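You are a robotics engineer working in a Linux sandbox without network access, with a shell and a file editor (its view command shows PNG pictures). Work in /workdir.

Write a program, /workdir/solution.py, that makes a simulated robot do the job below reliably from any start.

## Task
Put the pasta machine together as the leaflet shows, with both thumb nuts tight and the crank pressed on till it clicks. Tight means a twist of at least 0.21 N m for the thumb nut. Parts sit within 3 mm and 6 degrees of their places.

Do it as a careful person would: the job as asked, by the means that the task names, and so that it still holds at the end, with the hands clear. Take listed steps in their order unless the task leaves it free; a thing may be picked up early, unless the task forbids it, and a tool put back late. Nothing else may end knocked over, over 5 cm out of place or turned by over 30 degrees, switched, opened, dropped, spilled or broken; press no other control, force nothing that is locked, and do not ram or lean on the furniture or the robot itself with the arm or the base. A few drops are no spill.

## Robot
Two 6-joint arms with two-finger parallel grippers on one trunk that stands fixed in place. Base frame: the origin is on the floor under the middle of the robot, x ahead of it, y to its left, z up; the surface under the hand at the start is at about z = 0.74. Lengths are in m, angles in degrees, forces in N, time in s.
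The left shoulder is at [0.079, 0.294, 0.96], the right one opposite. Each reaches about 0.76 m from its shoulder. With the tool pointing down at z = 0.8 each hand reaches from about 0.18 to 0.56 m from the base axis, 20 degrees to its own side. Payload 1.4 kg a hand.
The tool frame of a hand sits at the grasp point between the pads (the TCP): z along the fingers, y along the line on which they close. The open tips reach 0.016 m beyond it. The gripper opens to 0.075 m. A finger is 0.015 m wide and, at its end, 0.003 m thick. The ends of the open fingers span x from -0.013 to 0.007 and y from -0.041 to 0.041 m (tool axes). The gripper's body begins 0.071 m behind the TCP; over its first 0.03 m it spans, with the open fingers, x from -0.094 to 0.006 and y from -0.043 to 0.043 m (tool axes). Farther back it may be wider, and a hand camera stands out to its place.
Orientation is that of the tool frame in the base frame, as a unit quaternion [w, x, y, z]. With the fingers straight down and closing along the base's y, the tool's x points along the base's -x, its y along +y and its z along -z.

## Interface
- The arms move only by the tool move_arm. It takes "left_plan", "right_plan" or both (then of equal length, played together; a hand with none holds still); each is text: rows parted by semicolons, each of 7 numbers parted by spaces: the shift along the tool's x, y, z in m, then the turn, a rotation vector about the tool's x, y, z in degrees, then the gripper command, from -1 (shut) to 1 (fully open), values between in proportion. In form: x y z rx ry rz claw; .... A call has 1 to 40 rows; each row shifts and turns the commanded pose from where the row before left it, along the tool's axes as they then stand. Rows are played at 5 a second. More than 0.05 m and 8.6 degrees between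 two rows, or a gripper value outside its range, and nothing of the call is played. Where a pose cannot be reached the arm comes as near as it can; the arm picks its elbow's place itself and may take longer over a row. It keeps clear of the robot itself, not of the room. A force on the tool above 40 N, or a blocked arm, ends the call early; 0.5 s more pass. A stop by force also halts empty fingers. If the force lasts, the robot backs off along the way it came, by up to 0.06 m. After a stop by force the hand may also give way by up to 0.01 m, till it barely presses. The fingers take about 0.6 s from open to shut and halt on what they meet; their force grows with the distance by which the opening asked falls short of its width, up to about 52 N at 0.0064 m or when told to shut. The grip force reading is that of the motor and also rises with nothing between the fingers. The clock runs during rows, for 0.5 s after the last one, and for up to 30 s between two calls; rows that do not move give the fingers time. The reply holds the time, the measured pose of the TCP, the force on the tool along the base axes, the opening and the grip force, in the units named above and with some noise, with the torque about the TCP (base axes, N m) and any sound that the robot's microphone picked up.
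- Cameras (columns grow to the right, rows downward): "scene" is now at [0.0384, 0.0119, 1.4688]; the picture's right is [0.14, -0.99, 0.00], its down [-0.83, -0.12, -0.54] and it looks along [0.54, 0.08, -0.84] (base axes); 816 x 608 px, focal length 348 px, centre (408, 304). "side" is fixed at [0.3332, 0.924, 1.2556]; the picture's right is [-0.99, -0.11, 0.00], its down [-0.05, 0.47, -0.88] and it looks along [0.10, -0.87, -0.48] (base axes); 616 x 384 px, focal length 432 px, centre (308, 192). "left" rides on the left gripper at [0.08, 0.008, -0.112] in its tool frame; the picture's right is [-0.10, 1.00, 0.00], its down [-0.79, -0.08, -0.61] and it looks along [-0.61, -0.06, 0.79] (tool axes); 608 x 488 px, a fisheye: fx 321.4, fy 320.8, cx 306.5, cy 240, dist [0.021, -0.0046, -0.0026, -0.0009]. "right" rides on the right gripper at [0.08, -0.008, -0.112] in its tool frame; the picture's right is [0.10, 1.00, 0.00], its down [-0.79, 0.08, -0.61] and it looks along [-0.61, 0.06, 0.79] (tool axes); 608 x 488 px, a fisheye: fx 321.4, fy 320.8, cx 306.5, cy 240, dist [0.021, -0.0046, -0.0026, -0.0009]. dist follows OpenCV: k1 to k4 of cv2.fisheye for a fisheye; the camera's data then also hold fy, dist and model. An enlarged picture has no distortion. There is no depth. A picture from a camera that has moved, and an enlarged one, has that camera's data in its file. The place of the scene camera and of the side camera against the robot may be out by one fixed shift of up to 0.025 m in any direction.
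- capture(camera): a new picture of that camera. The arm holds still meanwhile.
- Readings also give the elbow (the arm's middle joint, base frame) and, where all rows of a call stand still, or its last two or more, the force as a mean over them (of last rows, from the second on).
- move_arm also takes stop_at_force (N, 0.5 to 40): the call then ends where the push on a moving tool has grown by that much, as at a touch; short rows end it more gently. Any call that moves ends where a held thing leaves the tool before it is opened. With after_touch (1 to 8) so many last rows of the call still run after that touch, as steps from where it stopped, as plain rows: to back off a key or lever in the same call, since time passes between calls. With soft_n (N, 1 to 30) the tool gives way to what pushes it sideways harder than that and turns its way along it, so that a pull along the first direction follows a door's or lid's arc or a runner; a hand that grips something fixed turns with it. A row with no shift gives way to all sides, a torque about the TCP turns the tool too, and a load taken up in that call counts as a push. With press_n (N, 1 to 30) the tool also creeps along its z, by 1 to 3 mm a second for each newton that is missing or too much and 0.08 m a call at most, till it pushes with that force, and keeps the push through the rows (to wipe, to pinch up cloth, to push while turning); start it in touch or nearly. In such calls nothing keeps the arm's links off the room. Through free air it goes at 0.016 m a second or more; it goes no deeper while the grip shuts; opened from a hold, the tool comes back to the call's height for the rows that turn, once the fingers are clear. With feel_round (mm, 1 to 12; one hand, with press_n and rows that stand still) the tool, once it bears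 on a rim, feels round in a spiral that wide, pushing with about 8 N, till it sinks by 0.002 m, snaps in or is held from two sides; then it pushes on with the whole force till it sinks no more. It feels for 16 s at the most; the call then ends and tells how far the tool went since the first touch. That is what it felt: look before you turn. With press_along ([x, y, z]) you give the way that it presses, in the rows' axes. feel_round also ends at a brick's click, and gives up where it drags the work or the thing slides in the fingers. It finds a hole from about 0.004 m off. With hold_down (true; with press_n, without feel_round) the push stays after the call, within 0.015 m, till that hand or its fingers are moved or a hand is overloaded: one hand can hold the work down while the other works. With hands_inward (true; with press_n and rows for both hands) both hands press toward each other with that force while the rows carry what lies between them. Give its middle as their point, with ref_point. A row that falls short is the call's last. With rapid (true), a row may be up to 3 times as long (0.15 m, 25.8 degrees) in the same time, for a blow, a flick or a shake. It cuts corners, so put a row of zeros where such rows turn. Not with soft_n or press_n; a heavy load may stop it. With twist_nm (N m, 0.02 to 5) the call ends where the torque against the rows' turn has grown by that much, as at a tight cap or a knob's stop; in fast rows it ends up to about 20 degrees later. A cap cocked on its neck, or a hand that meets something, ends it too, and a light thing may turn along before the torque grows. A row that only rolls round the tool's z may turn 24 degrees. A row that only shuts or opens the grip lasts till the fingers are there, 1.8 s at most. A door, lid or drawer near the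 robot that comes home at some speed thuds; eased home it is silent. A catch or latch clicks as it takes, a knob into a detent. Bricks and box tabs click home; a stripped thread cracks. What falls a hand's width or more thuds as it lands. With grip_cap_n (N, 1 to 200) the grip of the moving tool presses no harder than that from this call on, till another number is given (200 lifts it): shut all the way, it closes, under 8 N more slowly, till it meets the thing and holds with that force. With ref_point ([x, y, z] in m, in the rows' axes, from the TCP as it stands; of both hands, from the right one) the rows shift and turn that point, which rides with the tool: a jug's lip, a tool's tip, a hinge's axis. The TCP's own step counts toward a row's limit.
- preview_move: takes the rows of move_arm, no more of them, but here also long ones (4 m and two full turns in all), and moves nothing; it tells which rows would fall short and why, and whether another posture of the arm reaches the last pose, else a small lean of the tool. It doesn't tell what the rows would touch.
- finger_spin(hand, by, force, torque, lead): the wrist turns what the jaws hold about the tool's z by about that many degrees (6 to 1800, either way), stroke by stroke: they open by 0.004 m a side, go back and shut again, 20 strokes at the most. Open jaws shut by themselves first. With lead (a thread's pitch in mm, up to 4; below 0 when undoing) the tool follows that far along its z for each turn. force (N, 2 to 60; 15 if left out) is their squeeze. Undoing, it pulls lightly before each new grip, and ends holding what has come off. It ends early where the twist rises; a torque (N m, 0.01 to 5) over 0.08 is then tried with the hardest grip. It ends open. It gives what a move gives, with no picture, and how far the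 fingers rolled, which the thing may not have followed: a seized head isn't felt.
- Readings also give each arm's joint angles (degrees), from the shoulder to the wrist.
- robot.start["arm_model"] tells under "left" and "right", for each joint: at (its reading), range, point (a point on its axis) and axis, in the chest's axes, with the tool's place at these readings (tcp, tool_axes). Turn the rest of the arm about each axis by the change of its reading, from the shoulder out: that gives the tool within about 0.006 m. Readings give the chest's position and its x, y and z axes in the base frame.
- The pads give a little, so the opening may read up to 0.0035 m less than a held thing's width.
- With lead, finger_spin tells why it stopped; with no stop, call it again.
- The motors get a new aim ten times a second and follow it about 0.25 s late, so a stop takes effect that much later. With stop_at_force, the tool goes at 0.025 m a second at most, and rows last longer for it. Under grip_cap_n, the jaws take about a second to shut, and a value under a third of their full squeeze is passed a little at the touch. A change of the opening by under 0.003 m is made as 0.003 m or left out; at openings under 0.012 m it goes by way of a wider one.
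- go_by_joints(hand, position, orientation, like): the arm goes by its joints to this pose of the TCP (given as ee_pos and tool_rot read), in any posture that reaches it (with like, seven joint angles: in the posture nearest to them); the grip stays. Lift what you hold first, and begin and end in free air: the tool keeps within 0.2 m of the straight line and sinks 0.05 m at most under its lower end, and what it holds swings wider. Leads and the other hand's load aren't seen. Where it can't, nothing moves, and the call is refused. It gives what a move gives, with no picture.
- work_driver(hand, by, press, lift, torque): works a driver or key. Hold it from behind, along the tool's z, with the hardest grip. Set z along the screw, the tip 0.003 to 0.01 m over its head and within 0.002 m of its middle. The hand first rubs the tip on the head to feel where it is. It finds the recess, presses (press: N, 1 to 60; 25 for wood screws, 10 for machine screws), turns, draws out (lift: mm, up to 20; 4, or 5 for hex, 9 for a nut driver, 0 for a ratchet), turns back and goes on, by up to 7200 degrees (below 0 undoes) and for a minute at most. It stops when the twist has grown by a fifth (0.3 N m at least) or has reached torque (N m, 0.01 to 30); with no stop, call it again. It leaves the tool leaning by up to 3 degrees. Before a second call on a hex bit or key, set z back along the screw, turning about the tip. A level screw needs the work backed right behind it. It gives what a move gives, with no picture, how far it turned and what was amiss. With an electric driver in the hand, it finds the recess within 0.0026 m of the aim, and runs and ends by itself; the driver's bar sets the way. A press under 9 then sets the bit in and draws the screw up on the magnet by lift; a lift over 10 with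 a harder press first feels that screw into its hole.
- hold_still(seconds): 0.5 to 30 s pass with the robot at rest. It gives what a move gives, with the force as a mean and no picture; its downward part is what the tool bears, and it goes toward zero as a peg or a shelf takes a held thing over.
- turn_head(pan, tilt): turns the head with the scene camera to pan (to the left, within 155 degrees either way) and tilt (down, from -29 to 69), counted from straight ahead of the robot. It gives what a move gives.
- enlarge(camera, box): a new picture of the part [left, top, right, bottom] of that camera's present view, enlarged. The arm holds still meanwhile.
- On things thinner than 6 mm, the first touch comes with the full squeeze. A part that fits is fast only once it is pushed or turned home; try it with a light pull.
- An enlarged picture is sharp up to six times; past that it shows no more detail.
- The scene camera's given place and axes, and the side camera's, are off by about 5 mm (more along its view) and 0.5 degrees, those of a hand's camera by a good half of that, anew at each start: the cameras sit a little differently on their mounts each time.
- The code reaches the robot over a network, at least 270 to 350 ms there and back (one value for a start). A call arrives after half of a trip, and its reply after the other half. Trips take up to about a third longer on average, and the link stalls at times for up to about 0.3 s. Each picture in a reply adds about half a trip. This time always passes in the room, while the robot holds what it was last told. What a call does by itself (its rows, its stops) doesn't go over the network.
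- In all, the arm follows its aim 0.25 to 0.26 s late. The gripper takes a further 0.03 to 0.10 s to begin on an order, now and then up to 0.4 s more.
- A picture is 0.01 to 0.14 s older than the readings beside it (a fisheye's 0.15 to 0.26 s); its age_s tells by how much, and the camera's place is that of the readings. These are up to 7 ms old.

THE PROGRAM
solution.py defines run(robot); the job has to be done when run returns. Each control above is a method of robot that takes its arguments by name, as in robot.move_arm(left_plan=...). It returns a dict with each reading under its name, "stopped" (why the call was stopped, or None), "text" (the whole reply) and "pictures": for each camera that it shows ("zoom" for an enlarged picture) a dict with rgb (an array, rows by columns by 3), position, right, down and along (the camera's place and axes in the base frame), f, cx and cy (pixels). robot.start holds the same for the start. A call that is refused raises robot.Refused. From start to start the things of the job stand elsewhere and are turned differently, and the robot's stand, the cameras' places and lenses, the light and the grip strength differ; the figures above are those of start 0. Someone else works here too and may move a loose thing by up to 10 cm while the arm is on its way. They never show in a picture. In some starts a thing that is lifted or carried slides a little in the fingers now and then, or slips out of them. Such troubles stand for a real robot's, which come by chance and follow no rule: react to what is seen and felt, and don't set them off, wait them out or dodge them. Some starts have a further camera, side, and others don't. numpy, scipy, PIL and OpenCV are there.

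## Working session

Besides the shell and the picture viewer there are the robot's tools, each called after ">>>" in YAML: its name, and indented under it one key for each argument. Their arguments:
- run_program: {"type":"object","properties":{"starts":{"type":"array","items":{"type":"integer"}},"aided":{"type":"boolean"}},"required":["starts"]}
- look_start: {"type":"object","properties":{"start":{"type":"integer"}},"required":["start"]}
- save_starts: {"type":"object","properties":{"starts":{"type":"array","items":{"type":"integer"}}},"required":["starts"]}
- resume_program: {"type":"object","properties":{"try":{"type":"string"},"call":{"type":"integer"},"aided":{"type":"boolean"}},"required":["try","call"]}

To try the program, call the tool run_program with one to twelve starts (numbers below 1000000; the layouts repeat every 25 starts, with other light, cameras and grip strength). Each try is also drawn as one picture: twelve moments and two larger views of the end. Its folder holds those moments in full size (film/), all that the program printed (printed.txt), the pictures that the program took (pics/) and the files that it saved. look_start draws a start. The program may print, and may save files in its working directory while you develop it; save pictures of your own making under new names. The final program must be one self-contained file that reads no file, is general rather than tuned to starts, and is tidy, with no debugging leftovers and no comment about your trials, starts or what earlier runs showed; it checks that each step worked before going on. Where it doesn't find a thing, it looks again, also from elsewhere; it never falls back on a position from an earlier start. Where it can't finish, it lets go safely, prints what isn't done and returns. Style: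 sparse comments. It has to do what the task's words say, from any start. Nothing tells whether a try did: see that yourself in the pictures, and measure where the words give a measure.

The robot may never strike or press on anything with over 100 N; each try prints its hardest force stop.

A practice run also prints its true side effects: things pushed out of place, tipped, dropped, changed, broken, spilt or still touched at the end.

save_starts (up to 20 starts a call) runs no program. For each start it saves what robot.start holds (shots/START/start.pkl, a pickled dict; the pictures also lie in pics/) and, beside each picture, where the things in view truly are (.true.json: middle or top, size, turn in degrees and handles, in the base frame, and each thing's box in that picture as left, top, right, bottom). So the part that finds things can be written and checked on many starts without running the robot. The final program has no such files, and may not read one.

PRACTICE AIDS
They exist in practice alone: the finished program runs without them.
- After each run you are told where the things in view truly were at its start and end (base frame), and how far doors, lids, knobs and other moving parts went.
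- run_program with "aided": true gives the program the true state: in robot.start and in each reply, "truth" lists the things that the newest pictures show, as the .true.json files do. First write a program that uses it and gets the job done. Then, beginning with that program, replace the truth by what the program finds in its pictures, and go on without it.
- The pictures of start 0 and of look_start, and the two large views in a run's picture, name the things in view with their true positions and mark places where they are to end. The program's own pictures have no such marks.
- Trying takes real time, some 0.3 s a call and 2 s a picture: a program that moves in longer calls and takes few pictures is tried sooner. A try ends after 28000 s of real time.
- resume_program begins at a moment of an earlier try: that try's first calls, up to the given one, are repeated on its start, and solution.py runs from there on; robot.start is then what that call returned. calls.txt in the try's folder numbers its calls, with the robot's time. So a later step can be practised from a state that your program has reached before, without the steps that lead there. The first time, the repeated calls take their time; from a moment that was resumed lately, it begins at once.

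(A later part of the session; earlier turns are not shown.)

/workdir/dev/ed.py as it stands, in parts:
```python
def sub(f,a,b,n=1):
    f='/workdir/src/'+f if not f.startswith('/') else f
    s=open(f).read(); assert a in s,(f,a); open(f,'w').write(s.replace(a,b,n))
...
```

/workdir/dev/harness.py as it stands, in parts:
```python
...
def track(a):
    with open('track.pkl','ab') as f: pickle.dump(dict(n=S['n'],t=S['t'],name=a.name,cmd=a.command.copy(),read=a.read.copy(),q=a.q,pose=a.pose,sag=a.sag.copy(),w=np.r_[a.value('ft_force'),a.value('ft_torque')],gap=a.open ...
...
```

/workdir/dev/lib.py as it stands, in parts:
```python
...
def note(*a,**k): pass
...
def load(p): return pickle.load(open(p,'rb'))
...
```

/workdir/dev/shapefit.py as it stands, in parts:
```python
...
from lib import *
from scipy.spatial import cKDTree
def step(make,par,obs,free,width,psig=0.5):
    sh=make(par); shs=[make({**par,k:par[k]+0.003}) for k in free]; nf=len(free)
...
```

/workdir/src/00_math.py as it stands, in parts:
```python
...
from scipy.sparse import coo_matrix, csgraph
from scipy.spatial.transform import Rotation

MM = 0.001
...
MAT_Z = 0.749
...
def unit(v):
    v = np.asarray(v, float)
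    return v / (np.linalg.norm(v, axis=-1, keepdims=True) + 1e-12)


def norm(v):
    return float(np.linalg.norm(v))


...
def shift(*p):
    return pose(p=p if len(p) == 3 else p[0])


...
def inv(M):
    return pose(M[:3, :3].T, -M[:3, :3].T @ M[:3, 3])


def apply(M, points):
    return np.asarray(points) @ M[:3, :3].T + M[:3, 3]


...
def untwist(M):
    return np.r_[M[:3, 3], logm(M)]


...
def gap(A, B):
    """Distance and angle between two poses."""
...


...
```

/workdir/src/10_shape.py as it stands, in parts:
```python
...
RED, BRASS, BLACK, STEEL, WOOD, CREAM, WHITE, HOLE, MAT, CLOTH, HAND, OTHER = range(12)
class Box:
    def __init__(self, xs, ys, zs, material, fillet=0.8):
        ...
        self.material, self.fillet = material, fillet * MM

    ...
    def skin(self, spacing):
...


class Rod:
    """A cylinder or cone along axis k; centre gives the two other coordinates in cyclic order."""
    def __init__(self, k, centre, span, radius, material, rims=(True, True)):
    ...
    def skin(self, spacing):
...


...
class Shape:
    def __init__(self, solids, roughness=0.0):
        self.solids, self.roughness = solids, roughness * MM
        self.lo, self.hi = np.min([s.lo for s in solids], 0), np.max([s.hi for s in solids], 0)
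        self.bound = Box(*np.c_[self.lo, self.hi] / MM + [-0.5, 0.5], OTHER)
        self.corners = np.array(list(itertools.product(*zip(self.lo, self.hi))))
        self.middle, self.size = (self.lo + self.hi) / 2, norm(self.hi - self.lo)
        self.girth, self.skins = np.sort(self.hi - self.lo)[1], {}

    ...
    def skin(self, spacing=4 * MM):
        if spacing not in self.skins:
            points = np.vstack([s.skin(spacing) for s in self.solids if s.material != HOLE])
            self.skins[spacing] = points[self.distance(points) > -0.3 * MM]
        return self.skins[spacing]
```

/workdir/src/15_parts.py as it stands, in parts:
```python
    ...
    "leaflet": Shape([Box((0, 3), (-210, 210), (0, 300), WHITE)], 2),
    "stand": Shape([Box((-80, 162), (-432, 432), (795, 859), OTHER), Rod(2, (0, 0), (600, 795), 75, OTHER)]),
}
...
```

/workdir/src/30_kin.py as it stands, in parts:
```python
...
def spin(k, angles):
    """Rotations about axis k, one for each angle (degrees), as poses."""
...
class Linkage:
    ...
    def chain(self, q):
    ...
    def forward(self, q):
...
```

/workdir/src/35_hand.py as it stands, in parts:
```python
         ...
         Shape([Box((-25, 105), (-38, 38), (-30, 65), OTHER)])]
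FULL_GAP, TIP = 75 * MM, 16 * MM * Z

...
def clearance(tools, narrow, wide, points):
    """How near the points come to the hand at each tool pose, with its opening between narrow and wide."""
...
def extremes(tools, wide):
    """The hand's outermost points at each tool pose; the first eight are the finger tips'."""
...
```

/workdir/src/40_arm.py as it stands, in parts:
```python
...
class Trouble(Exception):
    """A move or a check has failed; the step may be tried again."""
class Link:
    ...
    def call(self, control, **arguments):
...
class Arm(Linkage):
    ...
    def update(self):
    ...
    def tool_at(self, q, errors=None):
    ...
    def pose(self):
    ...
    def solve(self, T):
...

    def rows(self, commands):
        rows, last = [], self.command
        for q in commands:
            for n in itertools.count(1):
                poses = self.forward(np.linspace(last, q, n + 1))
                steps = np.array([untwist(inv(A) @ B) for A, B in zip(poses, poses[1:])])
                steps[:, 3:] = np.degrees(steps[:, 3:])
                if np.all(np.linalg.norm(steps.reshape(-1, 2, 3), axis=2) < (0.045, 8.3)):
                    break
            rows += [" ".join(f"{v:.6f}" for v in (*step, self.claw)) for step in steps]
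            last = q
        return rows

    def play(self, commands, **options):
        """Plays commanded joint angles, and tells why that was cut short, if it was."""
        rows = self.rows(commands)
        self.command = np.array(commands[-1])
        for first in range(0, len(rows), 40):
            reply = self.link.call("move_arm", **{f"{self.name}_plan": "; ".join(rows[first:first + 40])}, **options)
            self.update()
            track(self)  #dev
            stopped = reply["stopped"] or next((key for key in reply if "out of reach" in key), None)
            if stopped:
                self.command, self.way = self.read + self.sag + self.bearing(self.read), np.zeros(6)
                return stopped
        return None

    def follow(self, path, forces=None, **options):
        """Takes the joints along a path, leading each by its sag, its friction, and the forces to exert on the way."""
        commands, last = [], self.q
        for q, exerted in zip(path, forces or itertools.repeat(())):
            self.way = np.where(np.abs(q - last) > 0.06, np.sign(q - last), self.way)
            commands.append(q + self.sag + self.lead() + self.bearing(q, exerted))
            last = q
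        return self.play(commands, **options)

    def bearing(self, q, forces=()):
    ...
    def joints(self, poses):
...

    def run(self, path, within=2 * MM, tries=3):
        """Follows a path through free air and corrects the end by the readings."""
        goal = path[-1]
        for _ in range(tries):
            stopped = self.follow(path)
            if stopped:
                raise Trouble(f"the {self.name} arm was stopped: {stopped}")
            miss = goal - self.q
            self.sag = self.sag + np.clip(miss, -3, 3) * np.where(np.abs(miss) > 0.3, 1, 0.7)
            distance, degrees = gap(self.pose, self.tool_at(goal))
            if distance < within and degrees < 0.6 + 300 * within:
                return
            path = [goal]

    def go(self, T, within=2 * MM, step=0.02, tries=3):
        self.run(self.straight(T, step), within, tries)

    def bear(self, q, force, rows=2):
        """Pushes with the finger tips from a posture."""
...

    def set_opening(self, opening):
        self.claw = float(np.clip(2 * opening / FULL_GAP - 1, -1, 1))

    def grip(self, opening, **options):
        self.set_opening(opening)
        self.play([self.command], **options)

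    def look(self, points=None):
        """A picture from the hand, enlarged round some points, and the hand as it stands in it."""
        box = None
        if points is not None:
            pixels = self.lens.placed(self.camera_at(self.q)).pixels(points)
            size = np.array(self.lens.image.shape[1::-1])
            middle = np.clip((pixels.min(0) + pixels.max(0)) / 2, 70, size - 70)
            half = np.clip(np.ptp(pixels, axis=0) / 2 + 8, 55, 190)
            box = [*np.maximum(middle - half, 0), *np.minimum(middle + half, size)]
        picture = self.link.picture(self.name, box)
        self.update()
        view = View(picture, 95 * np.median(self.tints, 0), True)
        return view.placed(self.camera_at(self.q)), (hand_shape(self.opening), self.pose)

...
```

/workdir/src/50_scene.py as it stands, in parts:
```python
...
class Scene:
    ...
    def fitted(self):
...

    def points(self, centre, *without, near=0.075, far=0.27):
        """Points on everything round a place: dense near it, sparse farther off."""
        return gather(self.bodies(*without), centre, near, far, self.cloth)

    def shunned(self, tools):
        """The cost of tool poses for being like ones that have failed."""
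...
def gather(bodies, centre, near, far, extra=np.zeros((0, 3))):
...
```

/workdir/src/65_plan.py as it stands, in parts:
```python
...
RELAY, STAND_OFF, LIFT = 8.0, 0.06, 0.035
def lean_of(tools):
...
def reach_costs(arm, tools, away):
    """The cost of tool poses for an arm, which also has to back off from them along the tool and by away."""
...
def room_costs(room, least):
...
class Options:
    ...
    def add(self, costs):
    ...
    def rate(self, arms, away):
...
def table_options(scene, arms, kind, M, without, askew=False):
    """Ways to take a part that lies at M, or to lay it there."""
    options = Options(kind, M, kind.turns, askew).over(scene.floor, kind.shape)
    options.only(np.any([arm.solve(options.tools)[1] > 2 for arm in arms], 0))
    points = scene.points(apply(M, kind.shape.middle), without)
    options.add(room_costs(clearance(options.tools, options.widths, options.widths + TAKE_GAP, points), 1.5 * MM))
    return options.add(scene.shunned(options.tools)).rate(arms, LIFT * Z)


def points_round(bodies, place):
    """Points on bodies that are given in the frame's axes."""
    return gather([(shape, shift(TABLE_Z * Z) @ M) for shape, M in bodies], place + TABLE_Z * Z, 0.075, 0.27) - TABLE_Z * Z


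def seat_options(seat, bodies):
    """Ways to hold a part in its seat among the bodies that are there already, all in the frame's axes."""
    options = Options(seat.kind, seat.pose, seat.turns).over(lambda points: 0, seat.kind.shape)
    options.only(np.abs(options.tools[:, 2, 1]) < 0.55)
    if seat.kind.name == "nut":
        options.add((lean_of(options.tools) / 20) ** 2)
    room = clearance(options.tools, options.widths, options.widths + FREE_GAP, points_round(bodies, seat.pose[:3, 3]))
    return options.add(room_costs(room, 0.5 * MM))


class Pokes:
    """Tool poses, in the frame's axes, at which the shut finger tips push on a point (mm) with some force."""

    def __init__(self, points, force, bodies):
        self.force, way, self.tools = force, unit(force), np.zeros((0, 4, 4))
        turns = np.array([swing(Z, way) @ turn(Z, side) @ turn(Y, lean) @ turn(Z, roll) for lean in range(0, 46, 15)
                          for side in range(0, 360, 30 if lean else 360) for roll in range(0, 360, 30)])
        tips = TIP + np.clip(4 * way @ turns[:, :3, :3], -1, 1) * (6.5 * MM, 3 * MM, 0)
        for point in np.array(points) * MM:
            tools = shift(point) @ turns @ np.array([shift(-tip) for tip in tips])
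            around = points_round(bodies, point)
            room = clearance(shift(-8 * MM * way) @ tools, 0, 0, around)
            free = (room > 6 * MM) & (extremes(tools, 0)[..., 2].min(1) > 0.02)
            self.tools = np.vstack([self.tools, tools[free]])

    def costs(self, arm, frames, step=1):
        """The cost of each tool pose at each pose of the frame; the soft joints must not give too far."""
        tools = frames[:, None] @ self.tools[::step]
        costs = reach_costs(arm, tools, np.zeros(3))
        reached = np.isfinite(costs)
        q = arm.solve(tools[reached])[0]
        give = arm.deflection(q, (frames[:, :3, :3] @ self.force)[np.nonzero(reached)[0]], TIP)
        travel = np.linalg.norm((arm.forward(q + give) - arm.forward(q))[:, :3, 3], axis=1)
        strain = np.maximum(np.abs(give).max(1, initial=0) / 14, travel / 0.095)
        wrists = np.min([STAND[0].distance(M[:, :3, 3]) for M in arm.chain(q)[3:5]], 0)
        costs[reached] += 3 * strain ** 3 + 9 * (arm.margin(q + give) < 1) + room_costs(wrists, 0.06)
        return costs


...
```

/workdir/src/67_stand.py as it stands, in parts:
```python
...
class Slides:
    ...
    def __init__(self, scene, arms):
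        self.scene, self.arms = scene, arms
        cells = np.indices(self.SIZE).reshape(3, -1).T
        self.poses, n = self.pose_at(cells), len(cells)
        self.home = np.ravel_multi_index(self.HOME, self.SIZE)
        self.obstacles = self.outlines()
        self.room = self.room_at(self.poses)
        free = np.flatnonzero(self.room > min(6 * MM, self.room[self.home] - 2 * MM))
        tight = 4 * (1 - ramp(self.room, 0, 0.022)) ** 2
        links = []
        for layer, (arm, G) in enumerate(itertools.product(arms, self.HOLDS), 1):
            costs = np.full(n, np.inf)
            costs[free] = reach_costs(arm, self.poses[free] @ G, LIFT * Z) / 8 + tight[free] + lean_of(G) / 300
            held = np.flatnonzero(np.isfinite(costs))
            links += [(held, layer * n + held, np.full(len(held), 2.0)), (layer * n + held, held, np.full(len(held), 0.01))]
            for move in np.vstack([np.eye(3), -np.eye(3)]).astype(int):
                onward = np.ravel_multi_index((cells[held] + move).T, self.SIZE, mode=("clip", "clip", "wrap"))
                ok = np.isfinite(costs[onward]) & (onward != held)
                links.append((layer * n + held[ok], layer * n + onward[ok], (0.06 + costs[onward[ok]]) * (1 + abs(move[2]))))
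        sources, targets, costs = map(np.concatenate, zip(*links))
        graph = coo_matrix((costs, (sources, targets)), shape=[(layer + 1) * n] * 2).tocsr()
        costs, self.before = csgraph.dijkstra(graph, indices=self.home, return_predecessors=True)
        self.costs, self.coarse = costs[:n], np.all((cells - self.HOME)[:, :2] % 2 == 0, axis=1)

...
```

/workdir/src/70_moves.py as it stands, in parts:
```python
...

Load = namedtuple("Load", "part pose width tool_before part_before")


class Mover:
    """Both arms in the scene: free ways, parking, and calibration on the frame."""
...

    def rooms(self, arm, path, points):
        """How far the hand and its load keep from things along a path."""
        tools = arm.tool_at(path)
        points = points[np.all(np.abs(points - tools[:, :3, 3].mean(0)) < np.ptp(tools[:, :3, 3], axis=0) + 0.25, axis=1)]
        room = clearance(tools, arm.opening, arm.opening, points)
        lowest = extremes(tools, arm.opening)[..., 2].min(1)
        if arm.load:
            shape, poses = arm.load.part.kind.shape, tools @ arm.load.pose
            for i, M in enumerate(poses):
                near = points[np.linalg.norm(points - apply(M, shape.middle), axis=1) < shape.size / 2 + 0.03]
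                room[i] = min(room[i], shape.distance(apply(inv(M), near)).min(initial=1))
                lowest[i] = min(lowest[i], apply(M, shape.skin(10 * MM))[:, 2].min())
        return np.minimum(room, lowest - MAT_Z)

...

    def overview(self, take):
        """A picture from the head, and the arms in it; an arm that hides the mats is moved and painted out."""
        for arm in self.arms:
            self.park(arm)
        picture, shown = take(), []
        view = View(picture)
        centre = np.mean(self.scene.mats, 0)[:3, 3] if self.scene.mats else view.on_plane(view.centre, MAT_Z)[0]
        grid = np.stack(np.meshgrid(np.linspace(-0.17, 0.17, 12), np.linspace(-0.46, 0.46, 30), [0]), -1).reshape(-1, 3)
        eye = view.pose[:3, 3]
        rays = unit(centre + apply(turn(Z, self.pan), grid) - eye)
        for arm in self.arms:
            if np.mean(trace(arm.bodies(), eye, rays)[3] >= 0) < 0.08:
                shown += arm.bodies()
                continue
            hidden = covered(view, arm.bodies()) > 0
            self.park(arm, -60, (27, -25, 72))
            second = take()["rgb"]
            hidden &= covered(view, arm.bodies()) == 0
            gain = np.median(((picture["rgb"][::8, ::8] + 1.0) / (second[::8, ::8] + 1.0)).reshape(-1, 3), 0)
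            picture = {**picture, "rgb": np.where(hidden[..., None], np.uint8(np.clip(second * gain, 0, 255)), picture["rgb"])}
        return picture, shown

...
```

```bash
cd /workdir/dev; cp -r ../src ../tmp/src_before_w4; cat > /tmp/e.py <<'EOF'
from ed import *
# ---- arm
between('40_arm.py','    def rows(self, commands):','    def follow(','''    def rows(self, commands):
        """The rows that lead through commanded joint angles, each with the angles at its end."""
        last = self.command
        for q in np.clip(commands, self.low + 0.2, self.high - 0.2):
            for n in itertools.count(1):
                between = np.linspace(last, q, n + 1)
                poses = self.forward(between)
                steps = np.array([untwist(inv(A) @ B) for A, B in zip(poses, poses[1:])])
                steps[:, 3:] = np.degrees(steps[:, 3:])
                if np.all(np.linalg.norm(steps.reshape(-1, 2, 3), axis=2) < (0.045, 8.3)):
                    break
            yield from zip((" ".join(f"{v:.6f}" for v in (*step, self.claw)) for step in steps), between[1:])
            last = q

    def play(self, commands):
        """Plays commanded joint angles, and tells why that was cut short, if it was."""
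        rows = list(self.rows(commands))
        for first in range(0, len(rows), 40):
            texts, aims = zip(*rows[first:first + 40])
            give = self.command - self.read
            reply = self.link.call("move_arm", **{f"{self.name}_plan": "; ".join(texts)})
            self.update()
            self.command = aims[-1]
            track(self)  #dev
            stopped = reply["stopped"] or next((key for key in reply if "out of reach" in key), None)
            if stopped:
                self.command = self.read + (self.sag + self.bearing(self.read) if reply["stopped"] else give)
                self.way = np.zeros(6)
                return stopped
        return None

''')
sub('40_arm.py','def follow(self, path, forces=None, **options):','def follow(self, path, forces=None):')
sub('40_arm.py','return self.play(commands, **options)','return self.play(commands)')
between('40_arm.py','    def run(self, path','    def go(','''    def run(self, path, within=2 * MM, tries=3):
        """Follows a path through free air and corrects the end by the readings."""
        drift = self.sag - np.clip(self.sag, -0.7, 0.7)
        self.sag, self.command = self.sag - drift, self.command - drift
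        goal, sag, before = path[-1], self.sag, np.inf
        for _ in range(tries):
            stopped = self.follow(path)
            distance, degrees = gap(self.pose, self.tool_at(goal))
            if stopped or distance > max(0.7 * before, within + 6 * MM):
                self.sag = sag
                self.follow([self.q])
                raise Trouble(f"the {self.name} arm was stopped: {stopped or 'something is in its way'}")
            miss, before, path = goal - self.q, distance, [goal]
            self.sag = self.sag + np.clip(miss, -3, 3) * np.where(np.abs(miss) > 0.3, 1, 0.7)
            if distance < within and degrees < 0.6 + 300 * within:
                return

''')
between('40_arm.py','    def set_opening(','    def look(','''    def set_opening(self, opening):
        self.claw = float(np.clip(2 * opening / FULL_GAP - 1, -1, 1))

    def openings(self):
        """The least and the greatest opening on the way to the one asked for."""
        return sorted([self.opening, self.opening if self.load else (self.claw + 1) / 2 * FULL_GAP])

    def grip(self, opening):
        self.set_opening(opening)
        self.play([self.command])

''')
# ---- stand margin
sub('10_shape.py','''    def __init__(self, solids, roughness=0.0):
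        self.solids, self.roughness = solids, roughness * MM''','''    def __init__(self, solids, roughness=0.0, berth=0.0):
        self.solids, self.roughness, self.berth = solids, roughness * MM, berth * MM''')
sub('10_shape.py','''            self.skins[spacing] = points[self.distance(points) > -0.3 * MM]''','''            points = points[self.distance(points) > -0.3 * MM]
            self.skins[spacing] = points + self.berth * np.sign(points - self.middle)''')
sub('15_parts.py','Rod(2, (0, 0), (600, 795), 75, OTHER)]),','Rod(2, (0, 0), (600, 795), 75, OTHER)], berth=9),')
sub('00_math.py','from scipy.spatial.transform import Rotation','from scipy.spatial import cKDTree\nfrom scipy.spatial.transform import Rotation')
sub('50_scene.py','near=0.075, far=0.27):','near=0.075, far=0.32):')
sub('35_hand.py','FULL_GAP, TIP =','''BULGES = ((2, (0.12, 0, 0.06), 0.04), (2, (0.19, 0, 0.06), 0.04), (2, (0.25, 0, 0.06), 0.04),
          (3, (0.02, 0, 0.017), 0.052), (3, (0.075, 0, 0.017), 0.052))
FULL_GAP, TIP =''')
# ---- ways
sub('70_moves.py','Load = namedtuple("Load", "part pose width tool_before part_before")\n\n\n','\n')
between('70_moves.py','    def rooms(self','    def overview(','''    def surroundings(self, arm, place, others=(), **spacing):
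        held = [arm.load.part] if arm.load else []
        return np.vstack([self.scene.points(place, *held, **spacing), gather(others, place, 0, 1.2), [(0, 0, 9)]])

    def rooms(self, arm, path, points):
        """How far the forearm, the hand and its load keep from things along a path."""
        tools, frames, tree = arm.tool_at(path), arm.chain(path), cKDTree(points)
        room = np.min([tree.query((frames[i] @ np.r_[centre, 1])[:, :3])[0] - r for i, centre, r in BULGES], 0)
        points = points[np.all(np.abs(points - tools[:, :3, 3].mean(0)) < np.ptp(tools[:, :3, 3], axis=0) + 0.25, axis=1)]
        room = np.minimum(room, clearance(tools, *arm.openings(), points))
        lowest = extremes(tools, arm.openings()[1])[..., 2].min(1)
        if arm.load:
            shape, poses = arm.load.part.kind.shape, tools @ arm.load.pose
            for i, M in enumerate(poses):
                near = points[np.linalg.norm(points - apply(M, shape.middle), axis=1) < shape.size / 2 + 0.03]
                room[i] = min(room[i], shape.distance(apply(inv(M), near)).min(initial=1))
                lowest[i] = min(lowest[i], apply(M, shape.skin(10 * MM))[:, 2].min())
        return np.minimum(room, lowest - MAT_Z)

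    def leeway(self, arm, T, way, points):
        """Postures along a straight way from a tool pose, as far as the arm reaches and comes no nearer to things."""
        path, margins = arm.solve(np.array([shift(way * t) @ T for t in np.linspace(0, 1, int(norm(way) / 0.01) + 2)]))
        rooms = self.rooms(arm, path, points)
        good = (margins > min(2, margins[0] - 0.3)) & (rooms > np.minimum(np.maximum.accumulate(rooms), 6 * MM) - 2.5 * MM)
        count = max(np.cumprod(good & (margins > 0.6)).sum(), 1)
        return path[:count], rooms[:count]

    def backed(self, arm, T, direction, distance):
        """The posture for a tool pose that is moved along a direction as far as may be, up to a distance."""
        arm.joints(T)
        return self.leeway(arm, T, direction * distance, self.surroundings(arm, T[:3, 3]))[0][-1]

    def withdraw(self, arm, direction, distance, within=8 * MM):
        path = self.leeway(arm, arm.pose, direction * distance, self.surroundings(arm, arm.pose[:3, 3]))[0]
        arm.run(path[1:] if len(path) > 1 else [arm.q], within)

    def way_out(self, arm, q, wanted, others):
        """A straight way from a posture to where the hand has room, and the room at both its ends."""
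        T = arm.tool_at(q)
        points = self.surroundings(arm, T[:3, 3], others, far=0.45)
        best, rooms = q[None], self.rooms(arm, q[None], points)
        sideways = spin(2, np.arange(0, 360, 45))[:, :3, 0]
        for way in unit([Z, -T[:3, 2], Z - T[:3, 2], *(sideways + 1.5 * Z), *(sideways + 0.2 * Z)]):
            if rooms[-1] > wanted - 3 * MM:
                break
            path, found = self.leeway(arm, T, 0.12 * way, points)
            end = np.minimum(found, wanted).argmax() + 1
            if found[end - 1] > rooms[-1] + 2 * MM:
                best, rooms = path[:end], found[:end]
        return best, rooms[0], rooms[-1]

    def move(self, arm, goal, within, others=()):
        """Goes by joints: straight out of and into tight places, and raised as far as it takes to pass over things."""
        wanted, best = 0.024 if arm.calibrated else 0.028, (-np.inf, None)
        (out, _, leaving), (back, there, arriving) = (self.way_out(arm, q, wanted, others) for q in (arm.q, goal))
        if there < 0:
            raise Trouble(f"no room for the {arm.name} arm")
        ends, points = np.array([out[-1], back[-1]]), self.surroundings(arm, arm.base, others, near=0, far=1.2)
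        for rises in sorted(itertools.product((0, 4, 9, 15, 23, 33), repeat=2), key=lambda r: sum(r) + max(r) / 9):
            knots = [ends[0], *(np.clip(q + rise * np.array([0, -1, 0, 1, 0, 0]), arm.low + 3, arm.high - 3) if rise else q
                                for q, rise in zip(ends, rises)), ends[1]]
            path = np.vstack([np.linspace(a, b, int(np.abs((b - a) * [3, 3, 2, 1.2, 1, 1]).max() / 6) + 2)[1:]
                              for a, b in zip(knots, knots[1:])])
            offs = np.linalg.norm(arm.tool_at(path)[:, None, :3, 3] - arm.tool_at(ends)[:, :3, 3], axis=2)
            needed = np.minimum(wanted, (np.array([leaving, arriving]) - 3 * MM + 0.15 * offs).min(1))
            spare = (self.rooms(arm, path, points) - needed).min()
            if spare > best[0]:
                best = (spare, [knots[i] for i in (1, 2) if rises[i - 1]])
            if spare > 0:
                break
        note("way", arm.name, len(out), leaving / MM, len(back), there / MM, arriving / MM, best[0] / MM, len(best[1]))  #dev
        if best[0] < -0.01:
            raise Trouble(f"no free way for the {arm.name} arm")
        corners = [*out[1:][-1:], *(q for knot in best[1] for q in (knot, knot))]
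        arm.run([*out[1:], *corners, back[-1]], within if len(back) == 1 else max(within, 6 * MM))
        if len(back) > 1:
            arm.run(back[-2::-1], within)

    def travel(self, arm, goal, within=6 * MM):
        for other in self.arms:
            if other is not arm:
                self.park(other)
        self.move(arm, goal, within)

    def park(self, arm, bearing=95, fold=(0, 12, 76)):
        goal = np.clip([self.pan + (bearing if arm.name == "left" else -bearing), *fold, 0, 0], arm.low + 6, arm.high - 6)
        if np.abs(goal - arm.q).max() > 8:
            self.move(arm, goal, 0.03)

''')
# ---- planning
between('65_plan.py','    points = scene.points(apply(M, kind.shape.middle), without)','def points_round','''    points = scene.points(apply(M, kind.shape.middle), without)
    for away, back, extra, least in ((0, 0, 0, 1.5), (0, STAND_OFF, 1, 4), (0, 0.6 * STAND_OFF, 0, 3), (LIFT, 0, 0, 1.5)):
        tools, wide = shift(away * Z) @ options.tools @ shift(-back * Z), np.minimum(options.widths + TAKE_GAP + extra, FULL_GAP)
        options.add(room_costs(clearance(tools, options.widths, wide, points), least * MM) / (1 + 2 * bool(away or back)))
    return options.add(scene.shunned(options.tools)).rate(arms, LIFT * Z)


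''')
between('65_plan.py','''    room = clearance(options.tools, options.widths, options.widths + FREE_GAP''','class Pokes','''    points = points_round(bodies, seat.pose[:3, 3])
    for away, back in ((0, 0), (seat.entry + 0.014, 0), (0.5 * seat.entry, 0), (0, 0.02), (0, 0.04)):
        tools = shift(away * seat.way) @ options.tools @ shift(-back * Z)
        room = clearance(tools, options.widths, options.widths + FREE_GAP * (not away), points)
        options.add(room_costs(room, 0.5 * MM) / (1 + 5 * bool(away or back)))
    return options


''')
sub('67_stand.py','''        for layer, (arm, G) in enumerate(itertools.product(arms, self.HOLDS), 1):
            costs = np.full(n, np.inf)
            costs[free] = reach_costs(arm, self.poses[free] @ G, LIFT * Z) / 8 + tight[free] + lean_of(G) / 300''','''        fitted = points_round([(part.kind.shape, part.seat) for part in scene.fitted()], 0.11 * Z)
        for layer, (arm, G) in enumerate(itertools.product(arms, self.HOLDS), 1):
            costs = np.full(n, np.inf)
            if clearance(G[None], 0.012, 0.034, fitted)[0] > MM:
                costs[free] = reach_costs(arm, self.poses[free] @ G, LIFT * Z) / 8 + tight[free] + lean_of(G) / 300''')
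EOF
PYTHONPATH=$PYTHONPATH:. python3 /tmp/e.py; grep -n "backed\|self.way(\|tool_before\|Load(" ../src/*.py | cut -c1-170
```

```text
../src/70_moves.py:39:    def backed(self, arm, T, direction, distance):
../src/75_hands.py:8:    def backed(self, arm, T, direction, distance):
../src/75_hands.py:40:        self.travel(arm, arm.joints(self.backed(arm, T, -T[:3, 2], STAND_OFF)), 4 * MM)
../src/75_hands.py:65:        arm.load = Load(part, self.squared(held, planned), arm.opening, arm.pose, like)
../src/75_hands.py:66:        arm.go(self.backed(arm, arm.pose, Z, LIFT), 4 * MM, 0.012)
../src/75_hands.py:106:        arm.go(self.backed(arm, T, -T[:3, 2], back), 8 * MM, 0.012)
../src/75_hands.py:112:        self.travel(arm, arm.joints(self.backed(arm, T, Z, LIFT)))
../src/75_hands.py:125:        M, skin = load.tool_before @ load.pose, load.part.kind.shape.skin()
../src/75_hands.py:142:        self.travel(arm, arm.joints(self.backed(arm, T, Z, 0.085)))
../src/75_hands.py:156:            arm.go(self.backed(arm, arm.pose, Z, 0.07), 8 * MM)
../src/80_fit.py:109:        self.travel(arm, arm.joints(self.backed(arm, approach.aim(seat.entry + 0.014), Z, 0.025)), 3 * MM)
../src/80_fit.py:174:        self.travel(arm, arm.joints(self.backed(arm, self.scene.frame @ tools[middle], Z, 0.04)), 3 * MM)
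../src/80_fit.py:222:        arm.run(self.way(arm, arm.joints(self.backed(arm, T, Z, 0.03)), other.bodies()), 2 * MM)
../src/80_fit.py:232:        arm.go(self.backed(arm, arm.pose, away, 0.035), 8 * MM, 0.012)
../src/80_fit.py:244:        self.travel(arm, arm.joints(self.backed(arm, scene.frame @ tool, scene.frame[:3, 0], 0.045)), 3 * MM)
```

```bash
cd /workdir; wc -l src/*.py; cat src/00_math.py src/10_shape.py
```

```text
   100 src/00_math.py
   196 src/10_shape.py
   117 src/15_parts.py
   284 src/20_vision.py
   168 src/25_search.py
    71 src/30_kin.py
    69 src/35_hand.py
   216 src/40_arm.py
   215 src/50_scene.py
    79 src/60_grips.py
   223 src/65_plan.py
   127 src/67_stand.py
   228 src/70_moves.py
   183 src/75_hands.py
   267 src/80_fit.py
   139 src/90_job.py
  2682 total
"""Assembles the pasta machine: rollers, gears, blocks, keepers, nuts, feed table, guard, crank."""
import copy
import itertools
from collections import namedtuple

import cv2
import numpy as np
from scipy.optimize import least_squares
from scipy.sparse import coo_matrix, csgraph
from scipy.spatial import cKDTree
from scipy.spatial.transform import Rotation

MM = 0.001
X, Y, Z = np.eye(3)
CUBE = np.array(list(itertools.product((-1, 1), repeat=3)))
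TABLE_Z = 0.74
MAT_Z = 0.749


# ---------------------------------------------------------------- rigid motions

def unit(v):
    v = np.asarray(v, float)
    return v / (np.linalg.norm(v, axis=-1, keepdims=True) + 1e-12)


def norm(v):
    return float(np.linalg.norm(v))


def expm(w):
    return cv2.Rodrigues(np.asarray(w, float))[0]


def logm(R):
    return Rotation.from_matrix(R[:3, :3]).as_rotvec()


def pose(R=np.eye(3), p=(0, 0, 0)):
    M = np.eye(4)
    M[:3, :3], M[:3, 3] = R[:3, :3], p
    return M


def shift(*p):
    return pose(p=p if len(p) == 3 else p[0])


def turn(axis, degrees, about=np.zeros(3)):
    R = expm(unit(axis) * np.radians(degrees))
    return pose(R, about - R @ about)


def inv(M):
    return pose(M[:3, :3].T, -M[:3, :3].T @ M[:3, 3])


def apply(M, points):
    return np.asarray(points) @ M[:3, :3].T + M[:3, 3]


def twist(v):
    return pose(expm(v[3:6]), v[:3])


def untwist(M):
    return np.r_[M[:3, 3], logm(M)]


def angle(a, b):
    return float(np.degrees(np.arccos(np.clip(unit(a) @ unit(b), -1, 1))))


def gap(A, B):
    """Distance and angle between two poses."""
    return norm(A[:3, 3] - B[:3, 3]), np.degrees(norm(logm(A[:3, :3].T @ B[:3, :3])))


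def swing(a, b):
    """The least rotation that takes direction a to direction b."""
    axis = np.cross(a, b)
    if norm(axis) < 1e-9:
        axis = np.cross(a, [0.3, 0.5, 0.8])
    return turn(axis, angle(a, b))


def blend(A, B, t):
    return pose(A[:3, :3] @ expm(t * logm(A[:3, :3].T @ B[:3, :3])), A[:3, 3] + t * (B[:3, 3] - A[:3, 3]))


def heading(v):
    return float(np.degrees(np.arctan2(v[1], v[0])))


def wrap(degrees):
    return (degrees + 180) % 360 - 180


def ramp(v, low, high):
    return np.clip((v - low) / (high - low), 0, 1)
# ---------------------------------------------------------------- solids

RED, BRASS, BLACK, STEEL, WOOD, CREAM, WHITE, HOLE, MAT, CLOTH, HAND, OTHER = range(12)


class Box:
    def __init__(self, xs, ys, zs, material, fillet=0.8):
        self.lo, self.hi = np.sort(np.array([xs, ys, zs], float) * MM, axis=1).T
        self.material, self.fillet = material, fillet * MM

    def cast(self, eye, rays):
        a, b = (self.lo - eye) / rays, (self.hi - eye) / rays
        near = np.minimum(a, b)
        t = near.max(1)
        return np.where((t < np.maximum(a, b).min(1)) & (t > 0), t, np.inf), np.eye(3)[near.argmax(1)]

    def distance(self, points):
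        d = np.maximum(self.lo - points, points - self.hi)
        return np.linalg.norm(np.maximum(d, 0), axis=1) + np.minimum(d.max(1), 0)

    def edges(self, eye, spacing):
        lo, hi, r = self.lo, self.hi, self.fillet
        for k, (si, sj) in itertools.product(range(3), itertools.product((-1, 1), repeat=2)):
            i, j = (k + 1) % 3, (k + 2) % 3
            p = np.zeros(3)
            p[i], p[j] = (hi if si > 0 else lo)[i], (hi if sj > 0 else lo)[j]
            u, v = si * (eye[i] - p[i]), sj * (eye[j] - p[j])
            length = hi[k] - lo[k] - 2 * r
            if (u < 0 and v < 0) or length < spacing / 2:
                continue
            out = (0.707, 0.707) if u > 0 and v > 0 else np.abs([v, u]) / np.hypot(u, v)
            p[i] += si * r * (out[0] - 1)
            p[j] += sj * r * (out[1] - 1)
            n = int(np.ceil(length / spacing))
            points = np.tile(p, (n, 1))
            points[:, k] = lo[k] + r + length * (np.arange(n) + 0.5) / n
            yield points, np.tile(np.eye(3)[k], (n, 1))

    def skin(self, spacing):
        axes = [np.linspace(a, b, int((b - a) / spacing) + 2) for a, b in zip(self.lo, self.hi)]
        points = np.stack(np.meshgrid(*axes), -1).reshape(-1, 3)
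        return points[self.distance(points) > -1e-7]


class Rod:
    """A cylinder or cone along axis k; centre gives the two other coordinates in cyclic order."""

    def __init__(self, k, centre, span, radius, material, rims=(True, True)):
        self.k, self.i, self.j = k, (k + 1) % 3, (k + 2) % 3
        self.centre, self.span = np.array(centre, float) * MM, np.array(span, float) * MM
        self.radii = np.broadcast_to(radius, 2) * MM
        self.slope = (self.radii[1] - self.radii[0]) / (self.span[1] - self.span[0])
        self.material, self.rims = material, rims
        self.order = [self.i, self.j, k]
        self.back = np.argsort(self.order)
        r = self.radii.max()
        self.lo = np.r_[self.centre - r, self.span[0]][self.back]
        self.hi = np.r_[self.centre + r, self.span[1]][self.back]

    def local(self, points):
        return points[..., self.order] - np.r_[self.centre, 0]

    def at(self, phi, s):
        r = self.radii[0] + self.slope * (s - self.span[0])
        phi, s, r = np.broadcast_arrays(phi, s, r)
        points = np.stack([self.centre[0] + r * np.cos(phi), self.centre[1] + r * np.sin(phi), s], -1)
        return points[..., self.back]

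    def cast(self, eye, rays):
        o, d, m = self.local(eye), rays[:, self.order], self.slope
        r = self.radii[0] + m * (o[2] - self.span[0])
        a = d[:, 0] ** 2 + d[:, 1] ** 2 - (m * d[:, 2]) ** 2
        b = d[:, 0] * o[0] + d[:, 1] * o[1] - r * m * d[:, 2]
        root = b * b - a * (o[0] ** 2 + o[1] ** 2 - r * r)
        t = (-b - np.sqrt(np.maximum(root, 0))) / a
        p = o + t[:, None] * d
        t = np.where((root > 0) & (t > 0) & (p[:, 2] > self.span[0]) & (p[:, 2] < self.span[1]), t, np.inf)
        normal = unit(np.c_[unit(p[:, :2]), np.full(len(t), -m)])
        if not self.span[0] < o[2] < self.span[1]:
            end = int(o[2] > self.span[0])
            cap = (self.span[end] - o[2]) / d[:, 2]
            p = o + cap[:, None] * d
            on = (cap > 0) & (np.hypot(p[:, 0], p[:, 1]) < self.radii[end])
            t[on], normal[on] = cap[on], Z
        return t, normal[:, self.back]

    def distance(self, points):
        p = self.local(points)
        u = np.hypot(p[:, 0], p[:, 1]) - np.interp(p[:, 2], self.span, self.radii)
        v = np.maximum(self.span[0] - p[:, 2], p[:, 2] - self.span[1])
        return np.hypot(np.maximum(u, 0), np.maximum(v, 0)) + np.minimum(np.maximum(u, v), 0)

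    def edges(self, eye, spacing):
        for s, r, drawn in zip(self.span, self.radii, self.rims):
            if drawn:
                phi = np.linspace(0, 2 * np.pi, max(10, int(7 * r / spacing)), endpoint=False)
                yield self.at(phi, s), np.c_[-np.sin(phi), np.cos(phi), 0 * phi][:, self.back]
        o = self.local(eye)
        ratio = (self.radii[0] + self.slope * (o[2] - self.span[0])) / max(np.hypot(o[0], o[1]), 1e-9)
        n = int(round((self.span[1] - self.span[0]) / spacing))
        if abs(ratio) < 1 and n and self.material != HOLE:
            for side in (-1, 1):
                phi = np.arctan2(o[1], o[0]) + side * np.arccos(ratio)
                a, b = self.at(phi, self.span)
                yield a + np.outer((np.arange(n) + 0.5) / n, b - a), np.tile(unit(b - a), (n, 1))

    def skin(self, spacing):
        phi = np.linspace(0, 2 * np.pi, max(8, 4 * int(1.6 * self.radii.max() / spacing + 1)), endpoint=False)
        s = np.linspace(*self.span, int((self.span[1] - self.span[0]) / spacing) + 2)
        return self.at(phi[:, None], s[None]).reshape(-1, 3)


class Taper:
    """The solid between two rectangles, each given as (xs, ys, z)."""

    def __init__(self, first, second, material):
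        self.vertices = np.array([[(xs[i], ys[j], z) for i, j in ((0, 0), (1, 0), (1, 1), (0, 1))]
                                  for xs, ys, z in (first, second)], float) * MM
        a, b = self.vertices
        self.lines = [(ring[i - 1], ring[i]) for ring in (a, b) for i in range(4)] + list(zip(a, b))
        faces = [(a[0], a[1], a[2]), (b[0], b[1], b[2])] + [(a[i - 1], a[i], b[i]) for i in range(4)]
        normals = unit([np.cross(q - p, r - p) for p, q, r in faces])
        offsets = (normals * [p for p, _, _ in faces]).sum(1)
        sign = np.sign(offsets - normals @ self.vertices.mean((0, 1)))
        self.normals, self.offsets = normals * sign[:, None], offsets * sign
        self.lo, self.hi, self.material = self.vertices.min((0, 1)), self.vertices.max((0, 1)), material

    def cast(self, eye, rays):
        slope = rays @ self.normals.T
        t = (self.offsets - self.normals @ eye) / np.where(slope == 0, 1e-12, slope)
        enter, leave = np.where(slope < 0, t, -np.inf), np.where(slope < 0, np.inf, t).min(1)
        t = enter.max(1)
        return np.where((t < leave) & (t > 0), t, np.inf), self.normals[enter.argmax(1)]

    def distance(self, points):
        return np.maximum((points @ self.normals.T - self.offsets).max(1), Box.distance(self, points))

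    def edges(self, eye, spacing):
        for a, b in self.lines:
            n = int(np.ceil(norm(b - a) / spacing))
            yield a + np.outer((np.arange(n) + 0.5) / n, b - a), np.tile(unit(b - a), (n, 1))

    def skin(self, spacing):
        rings = np.linspace(*self.vertices, int((self.hi[2] - self.lo[2]) / spacing) + 2)
        return np.vstack([np.linspace(ring[i - 1], ring[i], int(norm(ring[i] - ring[i - 1]) / spacing) + 1,
                                      endpoint=False) for ring in rings for i in range(4)])


class Moved:
    def __init__(self, solid, offset):
        self.solid, self.offset, self.material = solid, offset, solid.material
        self.lo, self.hi = solid.lo + offset, solid.hi + offset

    def cast(self, eye, rays):
        return self.solid.cast(eye - self.offset, rays)

    def edges(self, eye, spacing):
        return ((points + self.offset, tangents) for points, tangents in self.solid.edges(eye - self.offset, spacing))


class Shape:
    def __init__(self, solids, roughness=0.0, berth=0.0):
        self.solids, self.roughness, self.berth = solids, roughness * MM, berth * MM
        self.lo, self.hi = np.min([s.lo for s in solids], 0), np.max([s.hi for s in solids], 0)
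        self.bound = Box(*np.c_[self.lo, self.hi] / MM + [-0.5, 0.5], OTHER)
        self.corners = np.array(list(itertools.product(*zip(self.lo, self.hi))))
        self.middle, self.size = (self.lo + self.hi) / 2, norm(self.hi - self.lo)
        self.girth, self.skins = np.sort(self.hi - self.lo)[1], {}

    def cast(self, eye, rays):
        """Depth, normal and material where each ray first meets the shape."""
        depth, normal, material = np.full(len(rays), np.inf), np.zeros_like(rays), np.full(len(rays), OTHER)
        rays = np.where(np.abs(rays) < 1e-9, 1e-9, rays)
        inside = self.bound.distance(eye[None])[0] < 0
        index = np.flatnonzero(np.isfinite(self.bound.cast(eye, rays)[0]) | inside)
        rays = rays[index]
        for solid in self.solids if len(index) else ():
            t, n = solid.cast(eye, rays)
            nearer = t < depth[index]
            hit = index[nearer]
            depth[hit], normal[hit], material[hit] = t[nearer], n[nearer], solid.material
        return depth, normal, material

    def distance(self, points):
        return np.min([s.distance(points) for s in self.solids if s.material != HOLE], 0)

    def edges(self, eye, spacing):
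        points, tangents = zip(*(e for s in self.solids for e in s.edges(eye, spacing)))
        return np.vstack(points), np.vstack(tangents)

    def skin(self, spacing=4 * MM):
        if spacing not in self.skins:
            points = np.vstack([s.skin(spacing) for s in self.solids if s.material != HOLE])
            points = points[self.distance(points) > -0.3 * MM]
            self.skins[spacing] = points + self.berth * np.sign(points - self.middle)
        return self.skins[spacing]
```

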